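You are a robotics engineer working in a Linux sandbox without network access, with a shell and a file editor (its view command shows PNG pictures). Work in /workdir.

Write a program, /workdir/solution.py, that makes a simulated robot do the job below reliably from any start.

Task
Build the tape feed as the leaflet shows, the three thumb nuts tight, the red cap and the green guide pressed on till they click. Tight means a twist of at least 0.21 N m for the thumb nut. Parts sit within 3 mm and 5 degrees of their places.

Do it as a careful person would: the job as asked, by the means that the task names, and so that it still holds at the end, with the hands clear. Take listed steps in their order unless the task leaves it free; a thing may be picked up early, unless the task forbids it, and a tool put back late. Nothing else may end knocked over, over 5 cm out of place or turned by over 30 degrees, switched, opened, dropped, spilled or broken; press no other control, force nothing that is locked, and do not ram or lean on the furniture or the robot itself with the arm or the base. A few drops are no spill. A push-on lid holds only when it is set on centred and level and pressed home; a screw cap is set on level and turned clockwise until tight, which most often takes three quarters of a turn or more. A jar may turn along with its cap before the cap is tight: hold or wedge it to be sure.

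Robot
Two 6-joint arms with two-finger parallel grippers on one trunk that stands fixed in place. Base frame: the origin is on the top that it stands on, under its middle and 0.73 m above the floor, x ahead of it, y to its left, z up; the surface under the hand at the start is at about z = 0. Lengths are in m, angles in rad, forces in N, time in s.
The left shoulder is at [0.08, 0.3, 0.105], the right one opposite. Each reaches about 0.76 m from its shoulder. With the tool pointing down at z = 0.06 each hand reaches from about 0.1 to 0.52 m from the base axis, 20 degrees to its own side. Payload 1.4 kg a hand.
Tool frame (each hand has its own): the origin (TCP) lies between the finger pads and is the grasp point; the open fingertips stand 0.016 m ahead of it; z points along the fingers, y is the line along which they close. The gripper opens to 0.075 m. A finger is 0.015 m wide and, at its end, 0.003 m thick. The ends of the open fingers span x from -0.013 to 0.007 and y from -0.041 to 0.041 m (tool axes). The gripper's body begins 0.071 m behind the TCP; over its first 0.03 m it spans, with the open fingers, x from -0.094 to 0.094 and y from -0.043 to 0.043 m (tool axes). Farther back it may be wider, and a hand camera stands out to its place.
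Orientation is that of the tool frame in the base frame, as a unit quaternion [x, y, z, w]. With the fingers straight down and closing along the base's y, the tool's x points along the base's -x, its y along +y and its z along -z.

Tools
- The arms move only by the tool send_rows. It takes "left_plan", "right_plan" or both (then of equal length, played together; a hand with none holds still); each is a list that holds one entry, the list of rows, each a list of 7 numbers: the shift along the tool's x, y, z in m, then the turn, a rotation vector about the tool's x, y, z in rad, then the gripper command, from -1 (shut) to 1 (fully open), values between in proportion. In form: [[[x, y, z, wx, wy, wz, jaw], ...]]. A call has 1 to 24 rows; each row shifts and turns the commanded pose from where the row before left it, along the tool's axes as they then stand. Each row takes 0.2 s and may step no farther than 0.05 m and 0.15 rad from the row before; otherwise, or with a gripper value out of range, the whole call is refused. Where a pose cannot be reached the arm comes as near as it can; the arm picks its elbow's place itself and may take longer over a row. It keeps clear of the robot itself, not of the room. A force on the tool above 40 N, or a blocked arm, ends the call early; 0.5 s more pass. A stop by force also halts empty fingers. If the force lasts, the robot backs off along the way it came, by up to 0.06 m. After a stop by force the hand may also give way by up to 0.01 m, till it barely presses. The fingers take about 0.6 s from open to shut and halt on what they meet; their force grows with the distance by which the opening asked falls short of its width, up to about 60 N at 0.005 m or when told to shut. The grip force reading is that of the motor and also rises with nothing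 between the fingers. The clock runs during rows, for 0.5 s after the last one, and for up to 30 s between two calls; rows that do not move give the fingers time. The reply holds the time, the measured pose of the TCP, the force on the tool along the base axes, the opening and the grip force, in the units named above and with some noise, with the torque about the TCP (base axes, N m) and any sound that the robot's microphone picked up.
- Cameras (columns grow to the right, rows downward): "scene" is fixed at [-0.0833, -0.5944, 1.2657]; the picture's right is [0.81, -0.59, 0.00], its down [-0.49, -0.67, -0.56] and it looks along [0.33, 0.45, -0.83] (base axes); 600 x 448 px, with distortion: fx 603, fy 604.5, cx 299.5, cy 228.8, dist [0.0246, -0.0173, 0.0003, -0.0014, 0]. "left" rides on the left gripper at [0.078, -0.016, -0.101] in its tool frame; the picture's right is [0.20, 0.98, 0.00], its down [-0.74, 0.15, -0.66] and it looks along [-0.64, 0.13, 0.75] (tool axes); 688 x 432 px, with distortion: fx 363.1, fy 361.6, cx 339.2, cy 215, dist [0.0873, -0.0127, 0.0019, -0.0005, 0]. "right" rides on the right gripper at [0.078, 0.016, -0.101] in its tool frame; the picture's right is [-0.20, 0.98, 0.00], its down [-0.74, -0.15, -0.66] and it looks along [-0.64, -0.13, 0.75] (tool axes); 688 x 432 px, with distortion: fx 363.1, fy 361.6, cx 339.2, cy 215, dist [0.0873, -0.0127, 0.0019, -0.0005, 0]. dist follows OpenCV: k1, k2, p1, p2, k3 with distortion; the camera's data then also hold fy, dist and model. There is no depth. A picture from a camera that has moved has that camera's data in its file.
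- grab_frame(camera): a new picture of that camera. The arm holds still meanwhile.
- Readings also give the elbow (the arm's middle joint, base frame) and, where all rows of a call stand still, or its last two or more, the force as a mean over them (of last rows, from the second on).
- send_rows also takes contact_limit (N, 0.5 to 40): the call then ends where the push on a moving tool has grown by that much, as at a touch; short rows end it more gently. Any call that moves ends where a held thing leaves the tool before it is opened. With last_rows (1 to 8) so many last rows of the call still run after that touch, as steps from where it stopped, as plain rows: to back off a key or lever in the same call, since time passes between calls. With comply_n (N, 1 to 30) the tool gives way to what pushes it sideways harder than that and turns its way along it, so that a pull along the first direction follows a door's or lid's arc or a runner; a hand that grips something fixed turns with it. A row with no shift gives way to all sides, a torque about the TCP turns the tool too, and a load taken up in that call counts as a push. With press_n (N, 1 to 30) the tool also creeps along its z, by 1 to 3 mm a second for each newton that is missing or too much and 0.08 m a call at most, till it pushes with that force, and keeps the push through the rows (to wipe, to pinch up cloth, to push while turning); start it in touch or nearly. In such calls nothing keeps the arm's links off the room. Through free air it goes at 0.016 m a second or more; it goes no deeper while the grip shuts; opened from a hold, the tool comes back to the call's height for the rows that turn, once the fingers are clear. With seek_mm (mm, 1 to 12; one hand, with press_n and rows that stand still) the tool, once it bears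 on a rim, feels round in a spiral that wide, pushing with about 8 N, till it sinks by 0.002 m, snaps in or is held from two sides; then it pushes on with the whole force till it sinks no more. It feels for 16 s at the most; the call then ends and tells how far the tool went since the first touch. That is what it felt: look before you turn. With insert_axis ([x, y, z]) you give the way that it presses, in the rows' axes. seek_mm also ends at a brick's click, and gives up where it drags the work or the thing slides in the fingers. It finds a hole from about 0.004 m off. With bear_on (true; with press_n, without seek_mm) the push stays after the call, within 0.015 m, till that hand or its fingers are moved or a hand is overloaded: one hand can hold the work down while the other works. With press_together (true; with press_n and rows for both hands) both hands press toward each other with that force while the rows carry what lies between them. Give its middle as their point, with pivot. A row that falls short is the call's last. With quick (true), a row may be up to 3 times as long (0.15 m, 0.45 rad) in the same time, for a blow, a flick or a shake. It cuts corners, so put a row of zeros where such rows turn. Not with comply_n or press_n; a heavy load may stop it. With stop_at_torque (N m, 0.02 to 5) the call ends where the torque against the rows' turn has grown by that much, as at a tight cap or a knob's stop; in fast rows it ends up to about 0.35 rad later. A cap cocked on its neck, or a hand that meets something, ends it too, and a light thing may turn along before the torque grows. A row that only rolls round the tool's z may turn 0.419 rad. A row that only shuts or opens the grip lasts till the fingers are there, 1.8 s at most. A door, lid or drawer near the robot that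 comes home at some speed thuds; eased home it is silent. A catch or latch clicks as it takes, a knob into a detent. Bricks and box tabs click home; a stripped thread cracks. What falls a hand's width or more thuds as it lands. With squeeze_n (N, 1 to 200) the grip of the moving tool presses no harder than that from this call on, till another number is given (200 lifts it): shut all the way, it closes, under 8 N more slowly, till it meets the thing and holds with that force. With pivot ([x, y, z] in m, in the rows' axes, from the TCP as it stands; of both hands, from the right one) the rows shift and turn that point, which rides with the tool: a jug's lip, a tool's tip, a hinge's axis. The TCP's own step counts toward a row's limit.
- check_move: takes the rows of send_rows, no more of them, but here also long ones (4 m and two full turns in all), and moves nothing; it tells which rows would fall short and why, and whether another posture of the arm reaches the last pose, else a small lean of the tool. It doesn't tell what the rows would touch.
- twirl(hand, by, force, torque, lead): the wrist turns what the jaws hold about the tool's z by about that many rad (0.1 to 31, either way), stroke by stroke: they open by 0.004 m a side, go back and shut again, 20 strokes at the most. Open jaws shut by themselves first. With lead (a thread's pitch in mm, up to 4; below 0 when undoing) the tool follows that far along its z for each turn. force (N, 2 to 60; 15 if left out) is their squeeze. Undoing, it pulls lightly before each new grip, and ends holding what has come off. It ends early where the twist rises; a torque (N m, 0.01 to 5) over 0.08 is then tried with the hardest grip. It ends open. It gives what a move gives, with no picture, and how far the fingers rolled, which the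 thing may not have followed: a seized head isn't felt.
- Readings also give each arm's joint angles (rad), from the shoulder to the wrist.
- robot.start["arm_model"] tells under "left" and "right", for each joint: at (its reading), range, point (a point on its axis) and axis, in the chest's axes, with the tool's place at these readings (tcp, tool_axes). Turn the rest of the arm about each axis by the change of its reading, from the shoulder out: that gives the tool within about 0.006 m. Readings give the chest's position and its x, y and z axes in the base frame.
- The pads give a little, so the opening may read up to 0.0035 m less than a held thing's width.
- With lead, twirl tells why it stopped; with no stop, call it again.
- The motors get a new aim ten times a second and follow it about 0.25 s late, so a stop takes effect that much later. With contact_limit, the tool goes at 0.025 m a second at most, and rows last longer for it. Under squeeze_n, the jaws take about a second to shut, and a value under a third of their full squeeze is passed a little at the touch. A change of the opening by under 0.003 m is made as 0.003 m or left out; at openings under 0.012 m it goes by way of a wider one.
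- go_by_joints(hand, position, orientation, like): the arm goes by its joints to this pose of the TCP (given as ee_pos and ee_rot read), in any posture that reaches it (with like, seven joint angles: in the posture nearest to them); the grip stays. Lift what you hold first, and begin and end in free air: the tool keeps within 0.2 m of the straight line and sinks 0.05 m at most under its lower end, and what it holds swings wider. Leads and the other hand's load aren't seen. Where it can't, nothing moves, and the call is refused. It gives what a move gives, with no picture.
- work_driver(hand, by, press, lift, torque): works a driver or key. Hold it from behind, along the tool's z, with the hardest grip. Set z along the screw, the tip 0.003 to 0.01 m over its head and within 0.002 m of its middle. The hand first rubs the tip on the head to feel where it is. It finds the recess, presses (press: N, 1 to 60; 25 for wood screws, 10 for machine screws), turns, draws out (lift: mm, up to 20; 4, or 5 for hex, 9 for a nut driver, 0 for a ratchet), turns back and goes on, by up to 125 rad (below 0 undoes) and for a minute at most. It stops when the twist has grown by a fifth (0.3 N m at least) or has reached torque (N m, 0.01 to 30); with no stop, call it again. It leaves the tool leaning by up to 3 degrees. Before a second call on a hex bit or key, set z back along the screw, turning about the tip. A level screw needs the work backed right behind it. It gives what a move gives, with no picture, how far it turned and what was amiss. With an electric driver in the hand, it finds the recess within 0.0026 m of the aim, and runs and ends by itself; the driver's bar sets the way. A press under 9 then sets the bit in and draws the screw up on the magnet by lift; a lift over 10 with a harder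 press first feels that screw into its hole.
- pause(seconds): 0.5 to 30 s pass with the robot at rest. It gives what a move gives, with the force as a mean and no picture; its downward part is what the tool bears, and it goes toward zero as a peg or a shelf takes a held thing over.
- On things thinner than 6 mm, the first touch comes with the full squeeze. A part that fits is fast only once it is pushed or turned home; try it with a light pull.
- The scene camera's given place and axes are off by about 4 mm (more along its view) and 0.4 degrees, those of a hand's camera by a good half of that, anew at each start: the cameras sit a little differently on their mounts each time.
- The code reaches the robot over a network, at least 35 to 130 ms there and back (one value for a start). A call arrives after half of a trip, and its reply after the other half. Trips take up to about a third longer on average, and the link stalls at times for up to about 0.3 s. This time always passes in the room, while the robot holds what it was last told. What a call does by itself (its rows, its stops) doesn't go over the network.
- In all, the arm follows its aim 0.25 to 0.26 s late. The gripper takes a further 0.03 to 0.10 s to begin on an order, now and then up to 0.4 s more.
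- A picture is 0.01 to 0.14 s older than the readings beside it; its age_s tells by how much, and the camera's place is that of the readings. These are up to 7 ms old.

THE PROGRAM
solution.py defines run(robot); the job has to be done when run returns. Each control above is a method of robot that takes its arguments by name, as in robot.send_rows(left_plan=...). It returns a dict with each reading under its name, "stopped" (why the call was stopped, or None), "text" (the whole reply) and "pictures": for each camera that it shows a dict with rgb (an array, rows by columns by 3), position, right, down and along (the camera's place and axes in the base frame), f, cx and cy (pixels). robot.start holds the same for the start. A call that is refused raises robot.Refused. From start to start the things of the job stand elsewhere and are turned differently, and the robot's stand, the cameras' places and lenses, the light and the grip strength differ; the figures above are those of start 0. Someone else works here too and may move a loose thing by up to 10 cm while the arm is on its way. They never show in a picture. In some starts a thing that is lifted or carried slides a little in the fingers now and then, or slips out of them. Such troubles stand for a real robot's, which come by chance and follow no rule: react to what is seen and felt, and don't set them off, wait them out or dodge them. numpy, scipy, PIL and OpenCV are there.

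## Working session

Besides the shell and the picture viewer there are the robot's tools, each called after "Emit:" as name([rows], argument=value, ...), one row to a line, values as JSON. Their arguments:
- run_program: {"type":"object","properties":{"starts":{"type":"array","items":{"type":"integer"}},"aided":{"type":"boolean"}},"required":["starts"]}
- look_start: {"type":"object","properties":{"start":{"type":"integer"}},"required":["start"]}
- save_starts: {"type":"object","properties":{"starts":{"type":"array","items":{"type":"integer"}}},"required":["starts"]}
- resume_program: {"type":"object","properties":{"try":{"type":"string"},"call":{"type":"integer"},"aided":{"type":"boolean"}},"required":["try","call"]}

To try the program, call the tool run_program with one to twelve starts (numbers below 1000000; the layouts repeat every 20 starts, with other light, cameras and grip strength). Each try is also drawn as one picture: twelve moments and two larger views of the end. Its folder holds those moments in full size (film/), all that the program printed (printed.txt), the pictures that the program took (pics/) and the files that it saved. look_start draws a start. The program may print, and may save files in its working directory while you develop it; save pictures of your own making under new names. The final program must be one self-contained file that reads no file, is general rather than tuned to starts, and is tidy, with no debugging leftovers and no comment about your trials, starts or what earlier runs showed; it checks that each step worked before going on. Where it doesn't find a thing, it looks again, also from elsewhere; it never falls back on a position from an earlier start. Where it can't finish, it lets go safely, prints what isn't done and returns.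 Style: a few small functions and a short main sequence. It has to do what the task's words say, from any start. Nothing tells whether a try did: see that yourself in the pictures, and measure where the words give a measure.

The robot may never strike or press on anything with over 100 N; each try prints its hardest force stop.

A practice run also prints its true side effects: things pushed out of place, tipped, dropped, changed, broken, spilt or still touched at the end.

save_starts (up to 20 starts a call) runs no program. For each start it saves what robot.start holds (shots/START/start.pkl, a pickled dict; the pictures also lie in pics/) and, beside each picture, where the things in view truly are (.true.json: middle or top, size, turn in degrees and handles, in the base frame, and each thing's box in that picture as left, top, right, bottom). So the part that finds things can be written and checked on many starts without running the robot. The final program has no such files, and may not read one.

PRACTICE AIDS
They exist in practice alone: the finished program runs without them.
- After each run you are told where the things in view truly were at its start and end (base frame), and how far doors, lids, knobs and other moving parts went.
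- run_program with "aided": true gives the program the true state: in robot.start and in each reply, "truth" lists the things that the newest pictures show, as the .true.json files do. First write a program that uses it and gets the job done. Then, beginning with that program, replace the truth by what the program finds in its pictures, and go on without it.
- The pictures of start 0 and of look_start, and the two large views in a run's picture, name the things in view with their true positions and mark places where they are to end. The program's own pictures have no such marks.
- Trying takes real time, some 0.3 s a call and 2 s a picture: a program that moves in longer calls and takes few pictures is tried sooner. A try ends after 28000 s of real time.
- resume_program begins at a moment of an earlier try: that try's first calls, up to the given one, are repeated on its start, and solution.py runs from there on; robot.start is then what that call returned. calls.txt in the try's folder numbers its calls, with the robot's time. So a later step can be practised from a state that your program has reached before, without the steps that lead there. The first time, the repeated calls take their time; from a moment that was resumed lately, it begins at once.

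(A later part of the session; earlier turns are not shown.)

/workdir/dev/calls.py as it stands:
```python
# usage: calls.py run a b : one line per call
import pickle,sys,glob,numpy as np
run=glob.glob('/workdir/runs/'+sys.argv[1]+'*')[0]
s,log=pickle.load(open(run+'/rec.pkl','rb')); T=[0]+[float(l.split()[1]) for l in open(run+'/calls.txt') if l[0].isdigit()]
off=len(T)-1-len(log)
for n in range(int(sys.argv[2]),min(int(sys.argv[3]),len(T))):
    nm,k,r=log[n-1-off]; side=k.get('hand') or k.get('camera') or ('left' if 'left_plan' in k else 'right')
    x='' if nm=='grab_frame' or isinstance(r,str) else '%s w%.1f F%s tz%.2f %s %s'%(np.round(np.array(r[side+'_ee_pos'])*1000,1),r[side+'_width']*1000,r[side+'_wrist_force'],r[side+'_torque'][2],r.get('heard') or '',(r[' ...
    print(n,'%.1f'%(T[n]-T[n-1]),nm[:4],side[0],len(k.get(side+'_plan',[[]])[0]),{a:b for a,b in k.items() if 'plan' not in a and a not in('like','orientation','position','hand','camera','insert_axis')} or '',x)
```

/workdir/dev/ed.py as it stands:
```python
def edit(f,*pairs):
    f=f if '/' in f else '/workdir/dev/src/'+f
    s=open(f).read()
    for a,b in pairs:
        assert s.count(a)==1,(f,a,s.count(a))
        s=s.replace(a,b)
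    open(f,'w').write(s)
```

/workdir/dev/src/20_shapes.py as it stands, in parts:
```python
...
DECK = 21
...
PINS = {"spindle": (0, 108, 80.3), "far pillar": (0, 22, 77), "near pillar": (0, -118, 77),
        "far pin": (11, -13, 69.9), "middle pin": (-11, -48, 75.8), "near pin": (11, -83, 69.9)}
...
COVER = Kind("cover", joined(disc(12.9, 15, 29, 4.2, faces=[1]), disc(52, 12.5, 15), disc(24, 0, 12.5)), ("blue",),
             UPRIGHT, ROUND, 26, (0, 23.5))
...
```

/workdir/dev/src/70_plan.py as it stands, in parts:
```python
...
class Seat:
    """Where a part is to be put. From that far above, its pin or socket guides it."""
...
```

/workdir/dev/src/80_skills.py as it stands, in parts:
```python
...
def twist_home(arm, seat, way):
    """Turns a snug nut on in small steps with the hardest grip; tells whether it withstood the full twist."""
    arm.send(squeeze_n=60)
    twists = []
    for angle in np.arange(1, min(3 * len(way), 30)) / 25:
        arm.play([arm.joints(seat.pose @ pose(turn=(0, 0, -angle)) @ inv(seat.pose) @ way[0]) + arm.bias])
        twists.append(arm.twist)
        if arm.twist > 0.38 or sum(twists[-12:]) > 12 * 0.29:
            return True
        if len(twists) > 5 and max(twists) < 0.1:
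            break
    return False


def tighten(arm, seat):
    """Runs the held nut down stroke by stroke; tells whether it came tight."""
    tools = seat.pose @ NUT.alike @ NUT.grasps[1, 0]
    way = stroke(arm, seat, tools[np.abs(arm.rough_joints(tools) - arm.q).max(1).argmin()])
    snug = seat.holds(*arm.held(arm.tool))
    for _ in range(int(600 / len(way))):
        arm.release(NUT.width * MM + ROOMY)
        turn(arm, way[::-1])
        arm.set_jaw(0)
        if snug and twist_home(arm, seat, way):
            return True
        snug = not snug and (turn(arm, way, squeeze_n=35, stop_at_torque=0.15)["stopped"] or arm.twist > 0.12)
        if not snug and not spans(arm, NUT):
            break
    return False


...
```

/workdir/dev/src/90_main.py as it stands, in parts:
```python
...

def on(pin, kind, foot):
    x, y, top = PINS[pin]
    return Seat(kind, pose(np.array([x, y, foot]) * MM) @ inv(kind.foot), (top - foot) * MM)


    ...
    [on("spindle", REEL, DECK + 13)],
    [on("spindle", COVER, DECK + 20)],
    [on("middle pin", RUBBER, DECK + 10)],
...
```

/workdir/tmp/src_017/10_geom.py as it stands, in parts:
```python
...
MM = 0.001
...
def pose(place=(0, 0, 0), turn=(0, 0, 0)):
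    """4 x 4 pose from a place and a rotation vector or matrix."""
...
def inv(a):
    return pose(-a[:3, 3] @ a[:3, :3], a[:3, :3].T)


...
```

```bash
cd /workdir; cat dev/src/55_parts.py dev/src/60_bench.py dev/src/70_plan.py
```

```text
GROUND = Terrain(placed([BOARD, PLATE, *STAND[:3]]))


class Sight:
    """The paint at every few pixels of a view, where neither the hand nor the given bodies are in the way."""

    def __init__(self, view, bodies, stride=3):
        self.view, self.stride = view, stride
        self.pixels = np.mgrid[4:view.size[1] - 4:stride, 4:view.size[0] - 4:stride][::-1].transpose(1, 2, 0)
        self.points = view.cast(self.pixels, -5 * MM).reshape(*self.pixels.shape[:2], 3)
        self.open = (np.abs(self.points[..., :2] - (0.05, 0)) < (0.28, 0.6)).all(2)
        self.open[self.open] = view.sees(self.points[self.open], bodies)
        logs = np.log(view.sample(self.pixels) + 3)
        table = np.array([*PAINTS.values(), *SHADED.values()])
        width = 0.07 + 0.12 * norm(table[:, :2], axis=1)
        misfit = (norm(logs[..., None, ::2] - logs[..., None, 1:2] - table[:, :2], axis=3) / width) ** 2
        hue = misfit[..., :len(PAINTS)].argmin(2)
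        level = logs.mean(2) - np.median(np.r_[(logs.mean(2) - table[hue, 2])[self.open & (hue < 2)], 5.14])
        misfit += ((np.clip(level, -1.1, 0.3)[..., None] - table[:, 2]) / 0.25) ** 2 + 4 * np.log(width)
        on_plate = (np.abs(view.cast(self.pixels, 0.016)[:, :2]) < PLATE.corners.max(0)[:2] + 4 * MM).all(1).reshape(hue.shape)
        misfit[~on_plate, 2] += 9
        misfit[on_plate, -1] += 2
        self.paint = np.array([*PAINTS, *SHADED])[misfit.argmin(2)]

    def covered(self, part, points, margin=0):
        eye = self.view.camera[:3, 3]
        back = inv(part.bodies[0][1])
        points, eye = carry(back, points), carry(back, eye)
        return np.any([solid.hides(points, eye, margin) for solid in part.kind.solids], axis=0)

    def around(self, part, scale=1.3):
        """Index of some hundred samples round the part."""
        size = scale * part.kind.radius * self.view.focal[0] / max(norm(part.place - self.view.camera[:3, 3]), 0.05)
        middle, size = (self.view.project(part.place)[::-1] - 4) / self.stride, 1.25 * size / self.stride
        return tuple(slice(max(int(m - size), 0), max(int(m + size) + 2, 0), int(size / 14) + 1) for m in middle)

    def compare(self, part):
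        """How well the part's silhouette and paint agree, and the shift from one to the other."""
        window = self.around(part)
        free = self.open[window]
        points, paint = self.points[window][free], self.paint[window][free]
        shape = self.covered(part, points) if len(points) else free[free]
        near = norm(np.cross(part.place - self.view.camera[:3, 3], unit(points - self.view.camera[:3, 3])), axis=1)
        eye, ends = (carry(inv(part.pose), p) for p in (self.view.camera[:3, 3], points))
        face = eye + (ends - eye) * ((np.sign(eye[2]) * part.kind.height / 2 - eye[2]) / (ends - eye)[:, 2:])
        solid = norm(face[:, :2], axis=1) >= part.kind.solids[0].bore
        shape, blob = shape & solid, np.isin(paint, part.kind.paints) & (near < 1.25 * part.kind.radius) & solid
        if not shape.any() or not blob.any():
            return 0, np.zeros(3)
        shift = (points[blob].mean(0) - points[shape].mean(0)) * (1 - part.place[2] / self.view.camera[2, 3])
        return (shape & blob).sum() / (shape | blob).sum(), shift

    def strike(self, part):
        """Leaves the part's silhouette out from now on."""
        window = tuple(slice(s.start, s.stop) for s in self.around(part))
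        free = self.open[window]
        if free.any():
            free[free.copy()] = ~self.covered(part, self.points[window][free], 1.2 * MM)


def rest(part):
    """Lowers or lifts the part onto the ground."""
    skin = part.kind.skin @ part.pose[:3, :3].T
    part.pose = raised(part.pose, (GROUND.height(part.place + 0.8 * skin) - part.place[2] - skin[:, 2]).max())
    return part


def downhill(place, radius):
    """Direction of the step in the ground near a place, or None."""
    offsets = np.array(circle(radius, 0))
    heights = GROUND.height(place + offsets)
    return unit((heights.mean() - heights) @ offsets) if np.ptp(heights) > MM else None


def roller_kind(view, part, blockers):
    """Tells the rubber roller from the others by the colour of its waist, where that shows."""
    waist = carry(part.pose, np.vstack([circle(12.5, z) for z in (-6, 0, 6)]) * MM)
    waist = waist[view.sees(waist, part.bodies + blockers)]
    if len(waist) < 22:
        return part.kind
    red, green, _ = np.median(view.sample(view.project(waist)[None])[0], axis=0)
    return RUBBER if red > 1.28 * green else ROLLER


def refine(sight, part, blockers):
    """The part fitted to the edges in the sight, how well its paint agrees, and how well its edges."""
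    level = min(norm(part.pose[2, :3] - turn[2, :3]) for turn in part.kind.rests) < 0.03
    spread = spread_of((3, 3, 0.7), (0.5, 0.5, 10)) if level else spread_of((3, 3, 2), 8)
    frame = pose(part.place)
    match = fit(part.bodies, frame, spread, sight.view, blockers, 5)
    part = Part(part.kind, frame @ step(match.shift) @ inv(frame) @ part.pose)
    shown = sight.view.sees(carry(part.pose, part.kind.skin[::5]), blockers).mean()
    overlap = sight.compare(part)[0]
    part.score = overlap * (0.3 + 0.7 * match.support) * (0.35 + 0.65 * shown) + 0.04 * level
    if part.kind in (ROLLER, RUBBER) and part.score > 0.5:
        part.kind = roller_kind(sight.view, part, blockers)
    return part, overlap, match.support


def guesses(sight, kind, pixel):
    """Poses of a kind near a pixel, rated by their silhouettes."""
    def slid(part, steps):
        for _ in range(steps):
            part.score, shift = sight.compare(rest(part))
            part.pose = pose(shift) @ part.pose
        return part

    place = sight.view.cast(pixel, 0.01 + kind.height / 2)[0]
    first = slid(Part(kind, pose(place) @ kind.rests[0]), 4)
    if first.score < (0.12 if len(kind.rests) > 7 else 0.3):
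        return []
    down = downhill(first.place, kind.radius)
    tips = [EYE] if down is None else [pose(turn=np.cross((0, 0, 1), down) * angle)
                                      for angle in np.arange(0, 1, 0.25) * min(1, 0.02 / kind.radius) ** 1.2]
    turns = [tip @ turn for tip in tips for turn in (kind.rests if tip is tips[0] or kind is GUIDE else kind.rests[:1])]
    return [slid(Part(kind, pose(first.place) @ turn), 3) for turn in turns]


def detect(sight, kinds, blockers):
    """The parts of these kinds that the sight shows."""
    found = []
    for paint in dict.fromkeys(kind.paints[0] for kind in kinds):
        tried = np.zeros(sight.open.shape, np.uint8)
        for _ in range(12):
            mask = cv2.morphologyEx(np.uint8(sight.paint == paint), cv2.MORPH_CLOSE, np.ones((3, 3))) * sight.open
            depth = cv2.distanceTransform(mask, cv2.DIST_L2, 3) * (tried == 0)
            seed = np.unravel_index(depth.argmax(), depth.shape)
            if depth[seed] < 1.9:
                break
            cv2.circle(tried, tuple(map(int, seed[::-1])), int(2 * depth[seed] + 2), 1, -1)
            rated = [part for kind in kinds if kind.paints[0] == paint for part in guesses(sight, kind, sight.pixels[seed])]
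            rated = sorted((part for part in rated if part.score > 0.4), key=lambda part: -part.score)[:6]
            best = max((refine(sight, part, blockers)[0] for part in rated), key=lambda part: part.score, default=None)
            if best and best.score > 0.5:
                found.append(best)
                sight.strike(best)
    return found


# ---------------------------------------------------------------- what is where

TIPS = np.vstack([solid.skin(3 * MM) for solid in FINGERS[1][:2]])
SHANKS = np.vstack([solid.skin(6 * MM) for solid in FINGERS[1][2:]])
BODY = np.vstack([solid.skin(12 * MM) for solid in PALM])
MOTOR = WRIST.skin(12 * MM)


def headroom(arm, terrain, tool, opening, wide=0, q=None):
    """How far a hand may sink before it comes too close to the terrain or to the foot of its arm."""
    def both(points):
        points = points + (0, opening / 2, 0)
        return np.vstack([points, points * (1, -1, 1)])

    q = arm.joints(tool) if q is None else q
    body = carry(arm.chain.forward(q), BODY) - arm.chain.foot
    over_foot = body[norm(body[:, :2], axis=1) < 0.07, 2] - 0.075
    motor = pose((-0.044, 0, 0), (0, 0, q[5])) @ pose((0.044, 0, 0))
    groups = ((both(TIPS), 2, 1.5), (both(SHANKS), 4, 2), (BODY, 9, 5), (carry(motor, MOTOR), 9, 5))
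    return min(over_foot.min(initial=1), *(terrain.headroom(carry(tool, points), margin + wide) - gap * MM
                                           for points, margin, gap in groups))


def bodies_of(parts):
    return [body for part in parts for body in part.bodies]


def gap(one, two):
    return norm(one.place - two.place) - one.kind.radius - two.kind.radius


def same_place(one, two):
    """Whether two sightings cannot be of different parts."""
    return any(solid.distance(carry(inv(where), a.place[None]))[0] < 0.45 * min(a.kind.height, a.kind.width * MM)
               for a, b in ((one, two), (two, one)) for solid, where in b.bodies)


class Bench:
    """The arms, the parts that lie about, and those that are built in."""

    def __init__(self, robot):
        self.arms = [Arm(robot, "left"), Arm(robot, "right")]
        self.loose, self.built, self.last_seen, self.vain_searches = [], [], np.zeros(3), []
        for arm in self.arms:
            arm.jaw = 0
            arm.reset()
            arm.play([arm.overview(30), arm.overview(70)])
        views = [arm.snap() for arm in self.arms for _ in arm.sweep()]
        self.fixed = placed([LEAFLET]) + placed(FEET, inv(calibrate(views)))
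        self.ground = Terrain(placed(FIXTURE + STAND) + self.fixed)
        self.working = self.arms[-1]
        for view in views:
            self.review(view.arm.aim(view))

    def terrain(self, without=None):
        return Terrain(bodies_of(part for part in self.loose + self.built if part is not without), self.ground)

    def around(self, part):
        """What is in the way of a hand that grasps the part; the fingers pass a small one on both sides."""
        return self.terrain(part if part.kind.radius < 0.04 else None)

    def lacks(self, kind):
        return sum(part.kind is kind for part in self.loose + self.built) < kind.count

    def look(self, arm, held=()):
        """Takes a picture, from which the arm learns where it is and the bench where the parts are."""
        view = arm.snap()
        arm.align(view, placed(FIXTURE) + bodies_of(self.built), self.fixed + bodies_of([*self.loose, *held]))
        return view

    def review(self, view):
        """Brings the list of loose parts up to date with a view."""
        kept = [part for part in self.loose if part.mounted]
        known = self.fixed + placed(FIXTURE[2:]) + bodies_of(self.built + kept)
        sight = Sight(view, known)
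        for part in sorted((part for part in self.loose if not part.mounted), key=lambda part: -part.kind.radius):
            others = known + bodies_of(other for other in self.loose if other is not part)
            if view.sees(carry(part.pose, part.kind.skin[::5]), others).mean() > 0.4:
                fresh, overlap, support = refine(sight, part, others)
                if overlap < 0.35:
                    continue
                part.score *= 0.9
                if overlap * support < 0.7:
                    kept += [part, fresh]
                    continue
                part.pose, part.kind, part.score = fresh.pose, fresh.kind, max(part.score, fresh.score)
            kept.append(part)
            if part.score > 0.7:
                sight.strike(part)
        wanted = [kind for kind in KINDS if sum(part.kind is kind for part in self.built) < kind.count]
        self.loose = []
        for part in sorted(kept + detect(sight, wanted, known), key=lambda part: -part.score - part.mounted):
            twin = next((other for other in self.loose if same_place(part, other)), None)
            if twin and {twin.kind, part.kind} == {ROLLER, RUBBER}:
                twin.kind = roller_kind(view, replace(twin, kind=RUBBER), known)
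            elif not twin and (part.kind in wanted or part.kind is RUBBER):
                self.loose.append(part)


# ---------------------------------------------------------------- planning

ROOMY, TIGHT, LET_GO = 16 * MM, 10 * MM, 7 * MM         # by how much the jaws are wider than the part


@dataclass(eq=False)
class Seat:
    """Where a part is to be put. From that far above, its pin or socket guides it."""
    kind: Kind
    pose: np.ndarray
    depth: float = 0

    def offset(self, part):
        """How far a part is beside the seat and above it, and by what angle it leans."""
        off = part.place - self.pose[:3, 3]
        return norm(off[:2]), off[2], min(lean(part.pose @ like) for like in part.kind.alike[[0, -1]])

    def covers(self, part):
        return part.kind is self.kind and self.offset(part)[0] < 0.015

    def bears(self, part):
        aside, above, leans = self.offset(part)
        return aside < 2.5 * MM and above < self.depth and leans < 12 * DEG

    def holds(self, part):
        aside, above, leans = self.offset(part)
        return aside < 2 * MM and abs(above) < 2.5 * MM and leans < 4 * DEG


@dataclass
class Stance:
    cost: float
    grasp: np.ndarray       # the tool's pose in the part's frame
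    lift: float             # by how much the hand has to stay higher than that
    opening: float


@dataclass
class Move:
    cost: float
    arm: Arm
    part: Part
    pick: Stance
    seat: Seat
    put: Stance


def cheapest(moves):
    return min(filter(None, moves), key=lambda move: move.cost, default=None)


def stance(arm, terrain, thing, grasp, rise, lift_cost, most_lift, openings):
    """The easiest of the like ways to hold a part or a seat's part by that grasp, or None."""
    grasps = thing.kind.alike @ grasp
    tools = thing.pose @ grasps
    q = arm.rough_joints(tools)
    slack = np.minimum(arm.slack(q), arm.slack(arm.rough_joints(raised(tools, rise))) + 0.05)
    leans = np.arccos(np.clip(-tools[:, 2, 2], -1, 1))
    costs = np.clip(1 - slack / 0.3, 0, 1) ** 2 + leans ** 2 + 3 * np.abs(tools[:, 2, 1]) + 0.1 * np.abs(q - arm.q).max(1)
    costs += sum(np.exp(-norm(q - mishap, axis=1) / 0.6) for mishap in arm.mishaps)
    costs[(slack < 0.06) | (leans > 64 * DEG)] = np.inf
    best = None
    for i in np.argsort(costs):
        if costs[i] >= (best.cost if best else np.inf):
            break
        aim = arm.joints(tools[i])
        for more, wide, extra in openings:
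            opening = thing.kind.width * MM + more
            lift = max(0, -headroom(arm, terrain, tools[i], opening, wide, aim))
            cost = costs[i] + extra + lift * lift_cost
            if lift <= most_lift and cost < (best.cost if best else np.inf):
                best = Stance(cost, grasps[i], lift, opening)
            if not lift:
                break
    return best


def pick_stance(arm, terrain, part, grasp, most_lift=3.5 * MM):
    return stance(arm, terrain, part, grasp, 0.03, 150, most_lift, [(ROOMY, 2, 0), (ROOMY, 0, 0.4), (TIGHT, 0, 1)])


def put_stance(arm, terrain, seat, grasp):
    most = max(seat.depth - 12 * MM, 0 if seat.kind is NUT else 3 * MM)
    return stance(arm, terrain, seat, grasp, seat.depth + 0.012, 40, most, [(LET_GO, 1, 0), (LET_GO, 0, 0.3)])


def spare_seats(terrain, part, near, *other_turns):
    """Free, level places to set the part down, in each attitude; the best come first."""
    spots = np.mgrid[-170:171:20, -440:441:20, 0:1].reshape(3, -1).T * MM
    rings = spots[:, None] + np.vstack([circle(r, 0, sides=24) for r in np.arange(0, part.kind.radius + 0.06, 0.008)])
    heights, radii = terrain.height(rings, 4), norm(rings[0] - spots[0], axis=1)
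    uneven = (np.abs(heights - heights[:, :1]) > MM) & (radii < part.kind.radius + 8 * MM)
    free = np.where(heights > heights[:, :1] + 0.012, radii, 1).min(1) - part.kind.radius
    merit = np.minimum(free, 0.05) - 0.3 * norm(spots[:, :2] - near[:2], axis=1)
    chosen = []
    for i in np.argsort(-merit):
        if len(chosen) < 10 and heights[i, 0] < 0.012 and not uneven[i].any() and all(norm(spots[i] - s) > 0.05 for s in chosen):
            chosen.append(spots[i])
    turns = [turn for turn in part.kind.rests if turn[2, 2] > -0.1]
    groups = [turn for turn in turns if turn[2, 2] > 0.9], [turn for turn in turns if turn[2, 2] <= 0.9], other_turns
    return [Seat(part.kind, rest(Part(part.kind, pose(spot) @ turn)).pose) for group in groups for spot in chosen for turn in group]


def plan(bench, part, seat, due=True):
    """The move that takes the part to its seat, if it is due, or else to a spare one from where it can go on."""
    around, empty, grasps = bench.around(part), bench.terrain(part), part.kind.grasps
    keys = [(arm, side, n) for arm in bench.arms for side, n in grasps]
    picks = {key: pick_stance(key[0], around, part, grasps[key[1:]]) for key in keys}
    puts = {key: put_stance(key[0], empty, seat, grasps[key[1:]]) for key in keys
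            if abs(key[2]) < (1 if part.kind is NUT else 9)}
    if not any(picks.values()) or due and not any(puts.values()):
        return None

    def easiest(goal, options):
        return cheapest(Move(pick.cost + put.cost + 0.017 * n * n, arm, part, pick, goal, put)
                        for (arm, _, n), pick, put in options if pick and put)

    def set_down(spare, arm, side, n):
        """A part that is let go with a small lean rights itself."""
        for off in (0, -1, 1, -2, 2):
            if put := (side, n + off) in grasps and put_stance(arm, empty, spare, grasps[side, n + off]):
                return replace(put, cost=put.cost + 0.5 * abs(off), lift=max(put.lift, 0.13 * part.kind.radius * abs(off)))

    if part.mounted and seat.bears(part):
        return easiest(seat, ((key, pick, pick) for key, pick in picks.items() if abs(key[2]) < 3))
    best = easiest(seat, ((key, picks[key], put) for key, put in puts.items() if due))
    between = np.mean([carry(arm.base, arm.chain.foot + (0.2, 0, 0)) for arm in bench.arms], axis=0)
    for spare in spare_seats(bench.terrain(), part, between) if not best or best.cost > 4 else ():
        onward = easiest(seat, ((key, pick_stance(key[0], empty, spare, grasps[key[1:]]), put)
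                                for key, put in puts.items() if put))
        ahead = 2.5 + (onward.cost if onward else 20 + 3 * lean(spare.pose))
        if not best or ahead < best.cost:
            first = easiest(spare, ((key, pick, set_down(spare, *key)) for key, pick in picks.items() if pick))
            if first and (not best or first.cost + ahead < best.cost):
                best = replace(first, cost=first.cost + ahead)
    return best
```

```bash
cd /workdir; grep -n "" runs/024_start67/log.txt | sed -n '/#168 /,/#215 /p' | cut -c1-230 | head -70; cd dev; export OMP_NUM_THREADS=1; python3 calls.py 024_start67 180 192 | cut -c1-200
```

```text
98:#168 t327 wall504 cover cost 0.4 left at [130. 270.] yaw 118 lean 7 lift 0.0 op 42 sl 0.32 | at [  0. 108.] yaw 105 lean 7 lift 0.0 op 33 sl 0.25  
99:  #171 align [-0.5  0.1  0.4 -0.1  0.8 -0.7] sup 0.74 len 591
100:  close: moved [-0.2  0.1 -0.5] score 1.03 lift 0.0 op 42 est-true [-0.2  0.5 -1.1] tilt 0/0
101:     settle x1 [ 0.   0.4 -0.9] bias [-0.2  0.6 -2.3  2.3 -1.3 -2.4]
102:  #174 gripped: w 24.4 hold-nominal [ 0.2 -0.4 -1.6]
103:  #178 align [ 0.1 -0.1  0.1 -0.1  0.1  0.6] sup 0.82 len 681
104:     in hand [ 0.6  0.  -0.1] [-0.1 -0.5 -0. ] sup 0.93 est-true [-0.4 -0.6 -0.1] tilt 1/0
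105:     settle x3 [-0.1 -0.7 -0.6] bias [-1.3 -2.5 -4.8  0.  -5.  -0.9]
106:  #182 lower to 32.3 [-1.   0.2  0.4] F [0.1, -0.1, -0.7] w 24.4
107:  #183 align [-0.6 -0.4 -0.   0.4 -1.1 -0.6] sup 0.87 len 754
108:     in hand [ 0.6  0.  -0.1] [-0.1 -0.5  0. ] sup 0.92 est-true [-0.3 -0.1  0.3] tilt 0/0
109:  #184 lower to 0.0 [ 0.4 -0.5 26.2] F [-3.6, 4.1, 15.1] w 24.4
110:     settle x2 [ 0.9 -1.  25.9] bias [ 3.9  9.5  5.7 -6.7  1.8  5.1]
111:  #189 align [ 0.9  0.3  0.1 -1.3  2.3  0. ] sup 0.75 len 901
112:  #189 seat NONE
113:  #190 PEER [  0.  108.   55.5] 10
114:  #193 align [-0.2 -0.   0.  -0.  -1.1  0.6] sup 0.52 len 1662
115:  #193 seat NONE
116:  #193 PEER [  0.  108.   55.5] 30
117:  #196 align [-0.1 -0.2 -0.3  0.3 -0.7 -0.2] sup 0.63 len 1702
118:  #196 seat NONE
119:Trying anew: the cover is not home.
120:  #196 PEER [  0. 108.   0.] 0
121:  #199 align [-0.2 -0.1  0.2 -0.2 -0.5 -0.4] sup 0.52 len 2006
122:  #199 PEER [100. 150.   0.] 0
123:  #202 align [-0.1  0.5 -0.  -0.4  0.8 -0.1] sup 0.44 len 1774
124:  #202 PEER [-130.  150.    0.] 0
125:  #205 align [-0.1 -0.4 -0.1  0.9 -0.6  0.2] sup 0.62 len 1383
126:  #205 PEER [100.  -0.   0.] 0
127:  #208 align [ 0.5  0.2  0.1  0.1  0.6 -0.2] sup 0.60 len 2525
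128:  #208 PEER [-130.   -0.    0.] 0
129:  #211 align [ 0.1 -0.6 -0.2  0.5 -0.5  1.8] sup 0.70 len 2318
130:  #211 PEER [100. 300.   0.] 0
131:  #214 align [-0.1  0.3  0.3 -0.2 -0.4 -1.1] sup 1.00 len 208
132:  #214 PEER [-130.  300.    0.] 0
133:  #217 align [-0.2  0.3 -0.3 -0.1 -1.7 -0.8] sup 0.76 len 216
134:  #217 PEER [ 100. -150.    0.] 0
135:  #221 align [ 0.   0.3 -0.   0.9 -1.  -0.5] sup 0.90 len 858
136:  #221 PEER [-130. -150.    0.] 0
137:  #224 align [-0.   0.9 -1.  -2.  -1.4  0.3] sup 0.73 len 1140
138:  #224 PEER [100. 450.   0.] 0
139:  #228 align [ 0.1  0.2  0.2 -0.7  0.3  0.5] sup 1.00 len 144
140:  #228 PEER [-130.  450.    0.] 0
141:  #231 align [ 0.1 -0.1  0.   0.2  0.1  0.2] sup 0.96 len 112
142:  #231 PEER [ 100. -300.    0.] 0
143:  #236 align [-1.4 -0.9 -0.1  4.5 -1.8 -2.5] sup 0.89 len 188
144:  #236 PEER [-130. -300.    0.] 0
145:  #239 align [ 1.7 -0.5  1.8  5.4  4.2 -7. ] sup 0.60 len 789
146:  #239 PEER [ 100. -450.    0.] 0
147:  #242 align [-2.5 -0.8 -3.  -6.1 -2.   0.6] sup 0.77 len 156
148:  #242 PEER [-130. -450.    0.] 0
149:  #245 align [-1.  -0.6 -0.5  0.6 -2.3  3.6] sup 0.98 len 164
150:Trying anew: there is no way to the cover.
151:  #245 PEER [  0. 108.   0.] 35
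152:  #249 align [ 1.  -2.4 -1.6 -4.  -3.9  2.9] sup 0.68 len 2700
153:  #249 PEER [100. 150.   0.] 35
154:  #255 align [ 0.4  0.5 -0.1 -0.2 -1.2  0.1] sup 0.38 len 1267
155:  #255 PEER [-130.  150.    0.] 35
156:  #258 align [-0.4  0.6 -0.1 -0.5 -2.4 -0.6] sup 0.65 len 1670
157:  #258 PEER [100.  -0.   0.] 35
158:  #261 align [-0.2 -0.   0.  -2.   0.9 -1.1] sup 0.63 len 2230
159:  #261 PEER [-130.   -0.    0.] 35
160:  #264 align [-0.2  0.2 -0.2  0.6 -0.8 -2. ] sup 0.72 len 3161
161:  #264 PEER [100. 300.   0.] 35
162:  #267 align [-0.1  0.5  0.3 -1.2 -0.8 -1.2] sup 1.00 len 268
163:  #267 PEER [-130.  300.    0.] 35
164:  #270 align [-0.4  0.5 -0.1 -0.8 -1.  -0.7] sup 1.00 len 132
165:  #270 PEER [ 100. -150.    0.] 35
166:  #273 align [ 0.1  0.2 -0.1 -1.2  1.1 -0.5] sup 0.67 len 1572
167:  #273 PEER [-130. -150.    0.] 35
180 2.4 send l 9  [338.4 255.3 115.4] w24.4 F[0.6, 0.8, -0.4] tz-0.01  
181 2.3 send l 9  [339.5 254.1 117.3] w24.4 F[0.8, 0.7, -0.7] tz-0.01  
182 2.0 send l 7  [338.6 254.8 107.3] w24.4 F[0.1, -0.1, -0.7] tz0.01  
183 0.1 grab l 0  
184 2.2 send l 7  [340.9 254.6 100.3] w24.4 F[-3.6, 4.1, 15.1] tz0.00  
185 2.4 send l 9  [341.1 254.4 100.2] w24.4 F[-2.9, 3.2, 14.1] tz-0.04  
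186 2.3 send l 9  [341.4 254.1 100.1] w24.4 F[-3.7, 3.9, 16.6] tz0.04  
187 1.6 send l 4  [341.2 253.8 100.6] w33.4 F[-1.4, -0.3, 0.5] tz0.02  
188 1.6 send l 5  [341.  252.9 116.9] w33.4 F[0.1, -0.1, 0.3] tz0.00  
189 0.1 grab l 0  
190 1.9 send l 4  [342.3 252.2 124.6] w33.4 F[-1.5, 1.0, 0.0] tz0.01  
191 1.1 go_b l 0  [342.3 252.4 124.6] w33.4 F[-0.4, 0.1, -1.1] tz0.00  
```

```bash
cd /workdir/dev; export OMP_NUM_THREADS=1; cat sv.py | head -40; python3 sv.py 024_start67 0 1 183 189 193 196; ls ../runs/024_start67
```

```text
# usage: sv.py run half scale n n n ...  -> tmp/a.png crops round the tool's pad (half=0: whole picture)
from lib import *
run=glob.glob('/workdir/runs/'+sys.argv[1]+'*')[0]; half=int(sys.argv[2]); sc=float(sys.argv[3]); ns=[int(a) for a in sys.argv[4:]]
V=run_views(run,ns); ims=[]
for n in ns:
    v=V[n]; allb=placed(FIXTURE)+bodies_of(v.built)
    im=overlay(v,allb if not os.environ.get('NO') else [],bodies_of(v.held+v.loose),scale=sc,col=(255,255,0),gamma=.7)
    if not os.environ.get('NO'): overlay(v,bodies_of(v.held+v.loose),allb,scale=sc,im=im)
    if half: im=crop(v,im,(v.tool@pose((0,0,float(os.environ.get('Z',.025)))))[:3,3],half,sc).copy()
    cv2.putText(im,str(n),(5,20),0,.7,(0,0,255),2); ims.append(im)
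cols=max(1,min(len(ims),1500//ims[0].shape[1]))
while len(ims)%cols: ims.append(np.zeros_like(ims[0]))
cv2.imwrite('/workdir/tmp/a.png',np.vstack([np.hstack(ims[i:i+cols]) for i in range(0,len(ims),cols)]))
calls.txt
film
film.png
log.txt
pics
printed.txt
rec.pkl
solution.py
states.pkl
views.pkl
```

View /workdir/tmp/a.png

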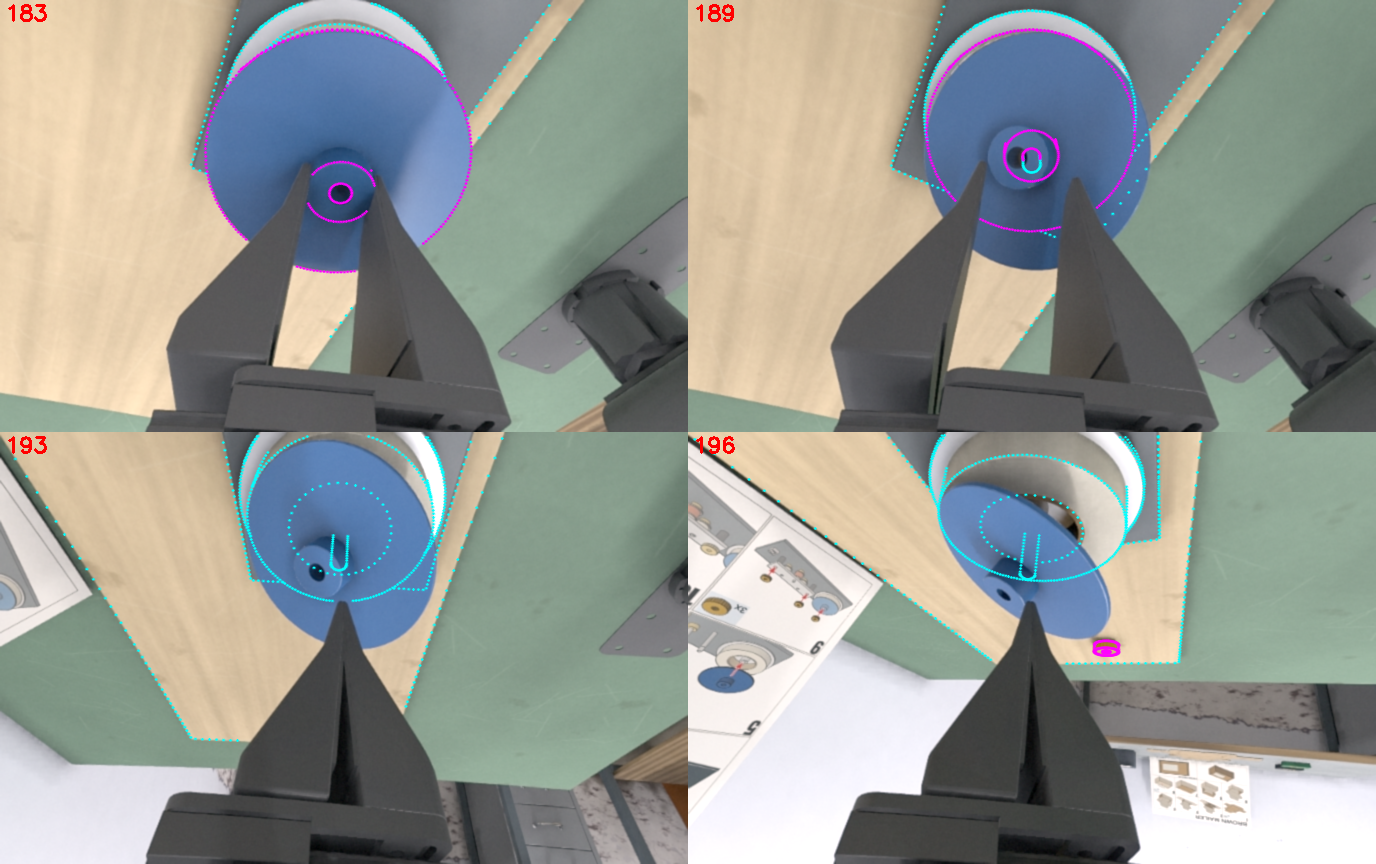

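```bash
cd /workdir/dev; python3 - <<'E'
from ed import edit
edit('90_main.py',('''def on(pin, kind, foot):
    x, y, top = PINS[pin]
    return Seat(kind, pose(np.array([x, y, foot]) * MM) @ inv(kind.foot), (top - foot) * MM)''',
'''def on(pin, kind, foot, hollow=0):
    """The seat on a pin of a part whose hole begins that far above its foot."""
    x, y, top = PINS[pin]
    return Seat(kind, pose(np.array([x, y, foot]) * MM) @ inv(kind.foot), (top - foot - hollow) * MM)'''),
('on("spindle", COVER, DECK + 20)','on("spindle", COVER, DECK + 20, hollow=12.5)'))
edit('80_skills.py',('squeeze_n=35, stop_at_torque=0.15)["stopped"] or arm.twist > 0.12','squeeze_n=42, stop_at_torque=0.25)["stopped"] or arm.twist > 0.15'),
('if len(twists) > 5 and max(twists) < 0.1:','if len(twists) > 5 and np.mean(twists[-4:]) < 0.08:'))
E
cd ..; for s in 68 69 70 71 67; do echo == $s; grep -n -B7 "Trying anew" runs/024_start$s/log.txt | grep -v "PEER\|align" | cut -c1-170 | head -48; done
```

```text
== 68
91-  close: moved [-2.  -1.4 -0.2] score 0.87 lift 0.5 op 34 est-true [-1.8 -0.6  0. ] tilt 0/0
92-   #82 send_rows {'head pan, tilt': [0.244, 1.026]}
93-     settle x1 [-0.2 -0.1 -0.7] bias [ 0.5 -1.6  0.2 -0.4  1.4  0.1]
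94-   #83 send_rows {'head pan, tilt': [0.244, 1.026]}
95-   #84 send_rows {'head pan, tilt': [0.244, 1.026]}
96-   #85 send_rows {'head pan, tilt': [0.244, 1.026]}
97-   #86 send_rows {'head pan, tilt': [0.244, 1.026]}
98:Trying anew: the spacer is not in the fingers.
--
158-#129 t275 wall420 spacer cost 0.3 right at [ 112. -168.] yaw 106 lean 7 lift 0.4 op 34 sl 0.43 | at [ 11. -83.] yaw 120 lean 8 lift 0.2 op 25 sl 0.43  
159-   #130 go_by_joints {'head pan, tilt': [0.244, 1.026]}
160-   #131 send_rows {'head pan, tilt': [0.244, 1.026]}
162-   #133 go_by_joints {'head pan, tilt': [0.244, 1.026]}
163-   #134 send_rows {'head pan, tilt': [0.244, 1.026]}
165:Trying anew: the spacer does not lie as expected.
--
167-   #136 go_by_joints {'head pan, tilt': [0.244, 1.026]}
168-   #137 send_rows {'head pan, tilt': [0.244, 1.026]}
169-   #138 send_rows {'head pan, tilt': [0.244, 1.026]}
170-   #139 go_by_joints {'head pan, tilt': [0.244, 1.026]}
171-   #140 send_rows {'head pan, tilt': [0.244, 1.026]}
172-   #141 send_rows {'head pan, tilt': [0.244, 1.026]}
174:Trying anew: the spacer does not lie as expected.
--
288-  #218 seat [1.9 1.9 0.4] lean 0.2 sup 0.76 est-true [-0.1 -0.1 -0.1] tilt 0/0
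290-   #219 go_by_joints {'head pan, tilt': [0.244, 1.026]}
291-   #220 send_rows {'head pan, tilt': [0.244, 1.026]}
293-  #221 seat [2.  2.  0.1] lean 0.3 sup 0.80 est-true [-0.   0.  -0.4] tilt 0/0
294:Trying anew: the reel is not home.
--
549-   #392 send_rows {'head pan, tilt': [0.244, 1.026]}
550-   #393 send_rows {'head pan, tilt': [0.244, 1.026]}
551-  #393 gripped: w 43.7 hold-nominal [-0.  -0.5 -1.3]
552-   #394 send_rows {'head pan, tilt': [0.244, 1.026]}
553-   #395 go_by_joints {'head pan, tilt': [0.244, 1.026]}
554-   #396 send_rows {'stopped': 'stopped in row 4 (right hand): the held thing left the tool; the commanded pose is now the measured one', 'head pan, tilt': [0.244, 1.0
555-   #397 go_by_joints {'head pan, tilt': [0.244, 1.026]}
556:Trying anew: stopped in row 4 (right hand): the held thing left the tool; the commanded pose is now the measured one.
557-   #398 send_rows {'head pan, tilt': [0.244, 1.026]}
558-   #399 send_rows {'head pan, tilt': [0.244, 1.026]}
559:Trying anew: the bridge is not in the fingers.
--
562-   #401 send_rows {'head pan, tilt': [0.244, 1.026]}
564-#402 t834 wall1131 bridge cost 1.8 right at [  82. -286.] yaw -93 lean 7 lift 0.0 op 60 sl 0.14 | at [  0. -48.] yaw 90 lean 8 lift 0.0 op 51 sl 0.28  
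565-   #403 go_by_joints {'head pan, tilt': [0.244, 1.026]}
566-   #404 send_rows {'head pan, tilt': [0.244, 1.026]}
567-   #405 send_rows {'head pan, tilt': [0.244, 1.026]}
569:Trying anew: the bridge does not lie as expected.
== 69
143-#233 t472 wall731 guide roller cost 3.0 right at [-115. -427.] yaw -8 lean 30 lift 0.0 op 46 sl 0.20 | at [ 11. -83.] yaw 90 lean 60 lift 0.0 op 37 sl 0.71  
145-  close: moved [0.1 0.5 0.5] score 0.79 lift 0.0 op 46 est-true [-1.   0.2  1.4] tilt 90/90
146-     settle x1 [ 0.  -0.1  0.8] bias [-0.2 -1.2  2.  -2.2 -0.  -0.7]
147-  #239 gripped: w 28.9 hold-nominal [0.  1.8 0.8]
149-     in hand [-1.4  0.1  0.9] [-0.1  8.6  0.3] sup 0.48 est-true [ 0.5  4.4 -1. ] tilt 9/179
150:Trying anew: the guide roller has slid in the fingers.
--
231-   #407 send_rows {'stopped': 'stopped in row 12 (left hand): the torque grew by the amount asked; the commanded pose is now the measured one'}
232-  #416 twist_home False [0.03, 0.05, 0.07, 0.05, 0.02, 0.06]
233-   #418 send_rows {'stopped': 'stopped in row 12 (left hand): the torque grew by the amount asked; the commanded pose is now the measured one'}
234-  #450 twist_home False [0.05, 0.11, 0.04, 0.06, 0.05, 0.08, 0.01, 0.05, 0.05, -0.01, 0.07, 0.05, 0.07, 0.07, 0.02, 0.07, 0.07, 0.08, 0.06, 0.05, 0.07, 0.09, 0.08, 0.
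235-   #452 send_rows {'stopped': 'stopped in row 16 (left hand): the held thing left the tool; the commanded pose is now the measured one'}
237-  #456 seat [ 0.   0.4 -0.3] lean 0.7 sup 0.66 est-true [ 0.   0.4 -0.3] tilt 1/0
238:Trying anew: the thumb nut is not home.
--
293-  #669 twist_home False [0.08, 0.09, 0.05, 0.05, 0.06, 0.05]
294-   #671 send_rows {'stopped': 'stopped in row 7 (right hand): the torque grew by the amount asked; the commanded pose is now the measured one'}
295-  #680 twist_home False [0.04, 0.01, 0.06, 0.03, 0.05, 0.03]
296-   #682 send_rows {'stopped': 'stopped in row 7 (right hand): the torque grew by the amount asked; the commanded pose is now the measured one'}
297-  #683 tight False 0.05
299-  #686 seat [0.4 0.  1.7] lean 1.3 sup 0.87 est-true [ 0.4  0.  -0.3] tilt 1/0
300:Trying anew: the thumb nut is not home.
== 70
53-     in hand [-1.5  0.1  0.8] [ 0. -0. -0.] sup 0.80 est-true [ 0.5  0.2 -0.2] tilt 1/1
54-  #105 lower to 0.0 [0.  1.4 1.2] F [1.2, 0.2, 0.1] w 36.6
56-  #108 seat [ 0.1 -0.1  0.1] lean 0.2 sup 0.96 est-true [ 0.1 -0.1  0.1] tilt 0/0
57-#109 t215 wall335 platter cost 0.1 left at [-34. 279.] yaw 59 lean 1 lift 0.0 op 32 sl 0.53 | at [  0. 108.] yaw 75 lean 0 lift 0.0 op 23 sl 0.44  
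59:Trying anew: the platter does not lie as expected.
60-#112 t220 wall344 platter cost 0.5 left at [ 40. 261.] yaw -45 lean 0 lift 0.0 op 32 sl 0.46 | at [  0. 108.] yaw -75 lean 0 lift 0.0 op 23 sl 0.44  
62:Trying anew: the platter does not lie as expected.
--
220-  #432 twist_home False [0.0, 0.07, 0.02, 0.03, 0.04, 0.07]
221-   #434 send_rows {'stopped': 'stopped in row 13 (left hand): the torque grew by the amount asked; the commanded pose is now the measured one'}
222-  #443 twist_home False [0.01, 0.04, 0.05, 0.03, 0.05, 0.04]
223-   #447 send_rows {'stopped': 'stopped in row 4 (left hand): the torque grew by the amount asked; the commanded pose is now the measured one'}
224-  #448 tight False -0.02
226-  #451 seat [ 0.2 -0.1  2.1] lean 1.0 sup 0.70 est-true [ 0.2 -0.1  0.1] tilt 1/0
227:Trying anew: the thumb nut is not home.
228-#452 t878 wall1448 thumb nut cost 3.9 right at [ 163. -184.] yaw 16 lean 15 lift 0.0 op 45 sl 0.42 | at [-170. -240.] yaw 120 lean 15 lift 0.0 op 36 sl 0.66 SPARE 
231-  close: moved [ 0.8  0.1 -0.1] score 0.87 lift 0.0 op 45 est-true [ 1.6 -0.4 -0.2] tilt 0/0
232-     settle x2 [-0.5 -0.4  1.5] bias [ 1.1 -3.6  5.9 -4.5 -0.4 -0.2]
233-  #465 gripped: w 27.5 hold-nominal [1.5 0.4 4.7]
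234-   #466 send_rows {'stopped': 'stopped in row 6 (right hand): the held thing left the tool; the commanded pose is now the measured one'}
235:Trying anew: stopped in row 6 (right hand): the held thing left the tool; the commanded pose is now the measured one.
236:Trying anew: the thumb nut is not in the fingers.
--
294-   #701 send_rows {'stopped': 'stopped in row 7 (left hand): the torque grew by the amount asked; the commanded pose is now the measured one'}
295-  #710 twist_home False [0.05, 0.07, 0.05, 0.07, 0.06, 0.03]
296-   #712 send_rows {'stopped': 'stopped in row 4 (left hand): the torque grew by the amount asked; the commanded pose is now the measured one'}
297-  #721 twist_home False [0.08, 0.07, 0.05, 0.07, 0.07, 0.08]
298-  #721 tight False 0.08
300-  #724 seat [ 0.1 -0.1  0.9] lean 0.6 sup 0.85 est-true [ 0.1 -0.1 -0.1] tilt 1/0
301:Trying anew: the thumb nut is not home.
== 71
1-#30 t46 wall120 spacer cost 0.3 left at [170.  56.] yaw 90 lean 0 lift 0.0 op 34 sl 0.33 | at [ 11. -13.] yaw -15 lean 0 lift 0.0 op 25 sl 0.45  
3:Trying anew: the spacer does not lie as expected.
== 67
11-     in hand [ 0.3  0.  -0.1] [ 0.  -1.3 -0. ] sup 0.98 est-true [ 0.6 -0.3  0.6] tilt 0/1
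12-  #48 lower to 0.0 [ 1.4 -1.   1.3] F [2.3, -1.7, 0.6] w 16.6
14-  #51 seat [-0.2 -0.1  0.7] lean 0.9 sup 0.88 est-true [-0.2 -0.1  0.7] tilt 1/0
15-#52 t110 wall198 spacer cost 0.2 left at [111.  28.] yaw 15 lean 8 lift 0.0 op 34 sl 0.43 | at [-11. -48.] yaw -60 lean 8 lift 0.2 op 25 sl 0.55  
17:Trying anew: the spacer does not lie as expected.
--
112-  #189 seat NONE
115-  #193 seat NONE
118-  #196 seat NONE
119:Trying anew: the cover is not home.
--
150:Trying anew: there is no way to the cover.
--
181:Trying anew: there is no way to the cover.
183:Trying anew: the hand did not get there.
185:Trying anew: the hand did not get there.
--
216:Trying anew: there is no way to the cover.
217:Trying anew: there is no way to the cover.
218:Trying anew: there is no way to the cover.
219:Trying anew: there is no way to the cover.
220:Trying anew: there is no way to the cover.
221:Trying anew: there is no way to the cover.
222:Trying anew: there is no way to the cover.
223:Trying anew: there is no way to the cover.
224:Trying anew: there is no way to the cover.
225:Trying anew: there is no way to the cover.
```

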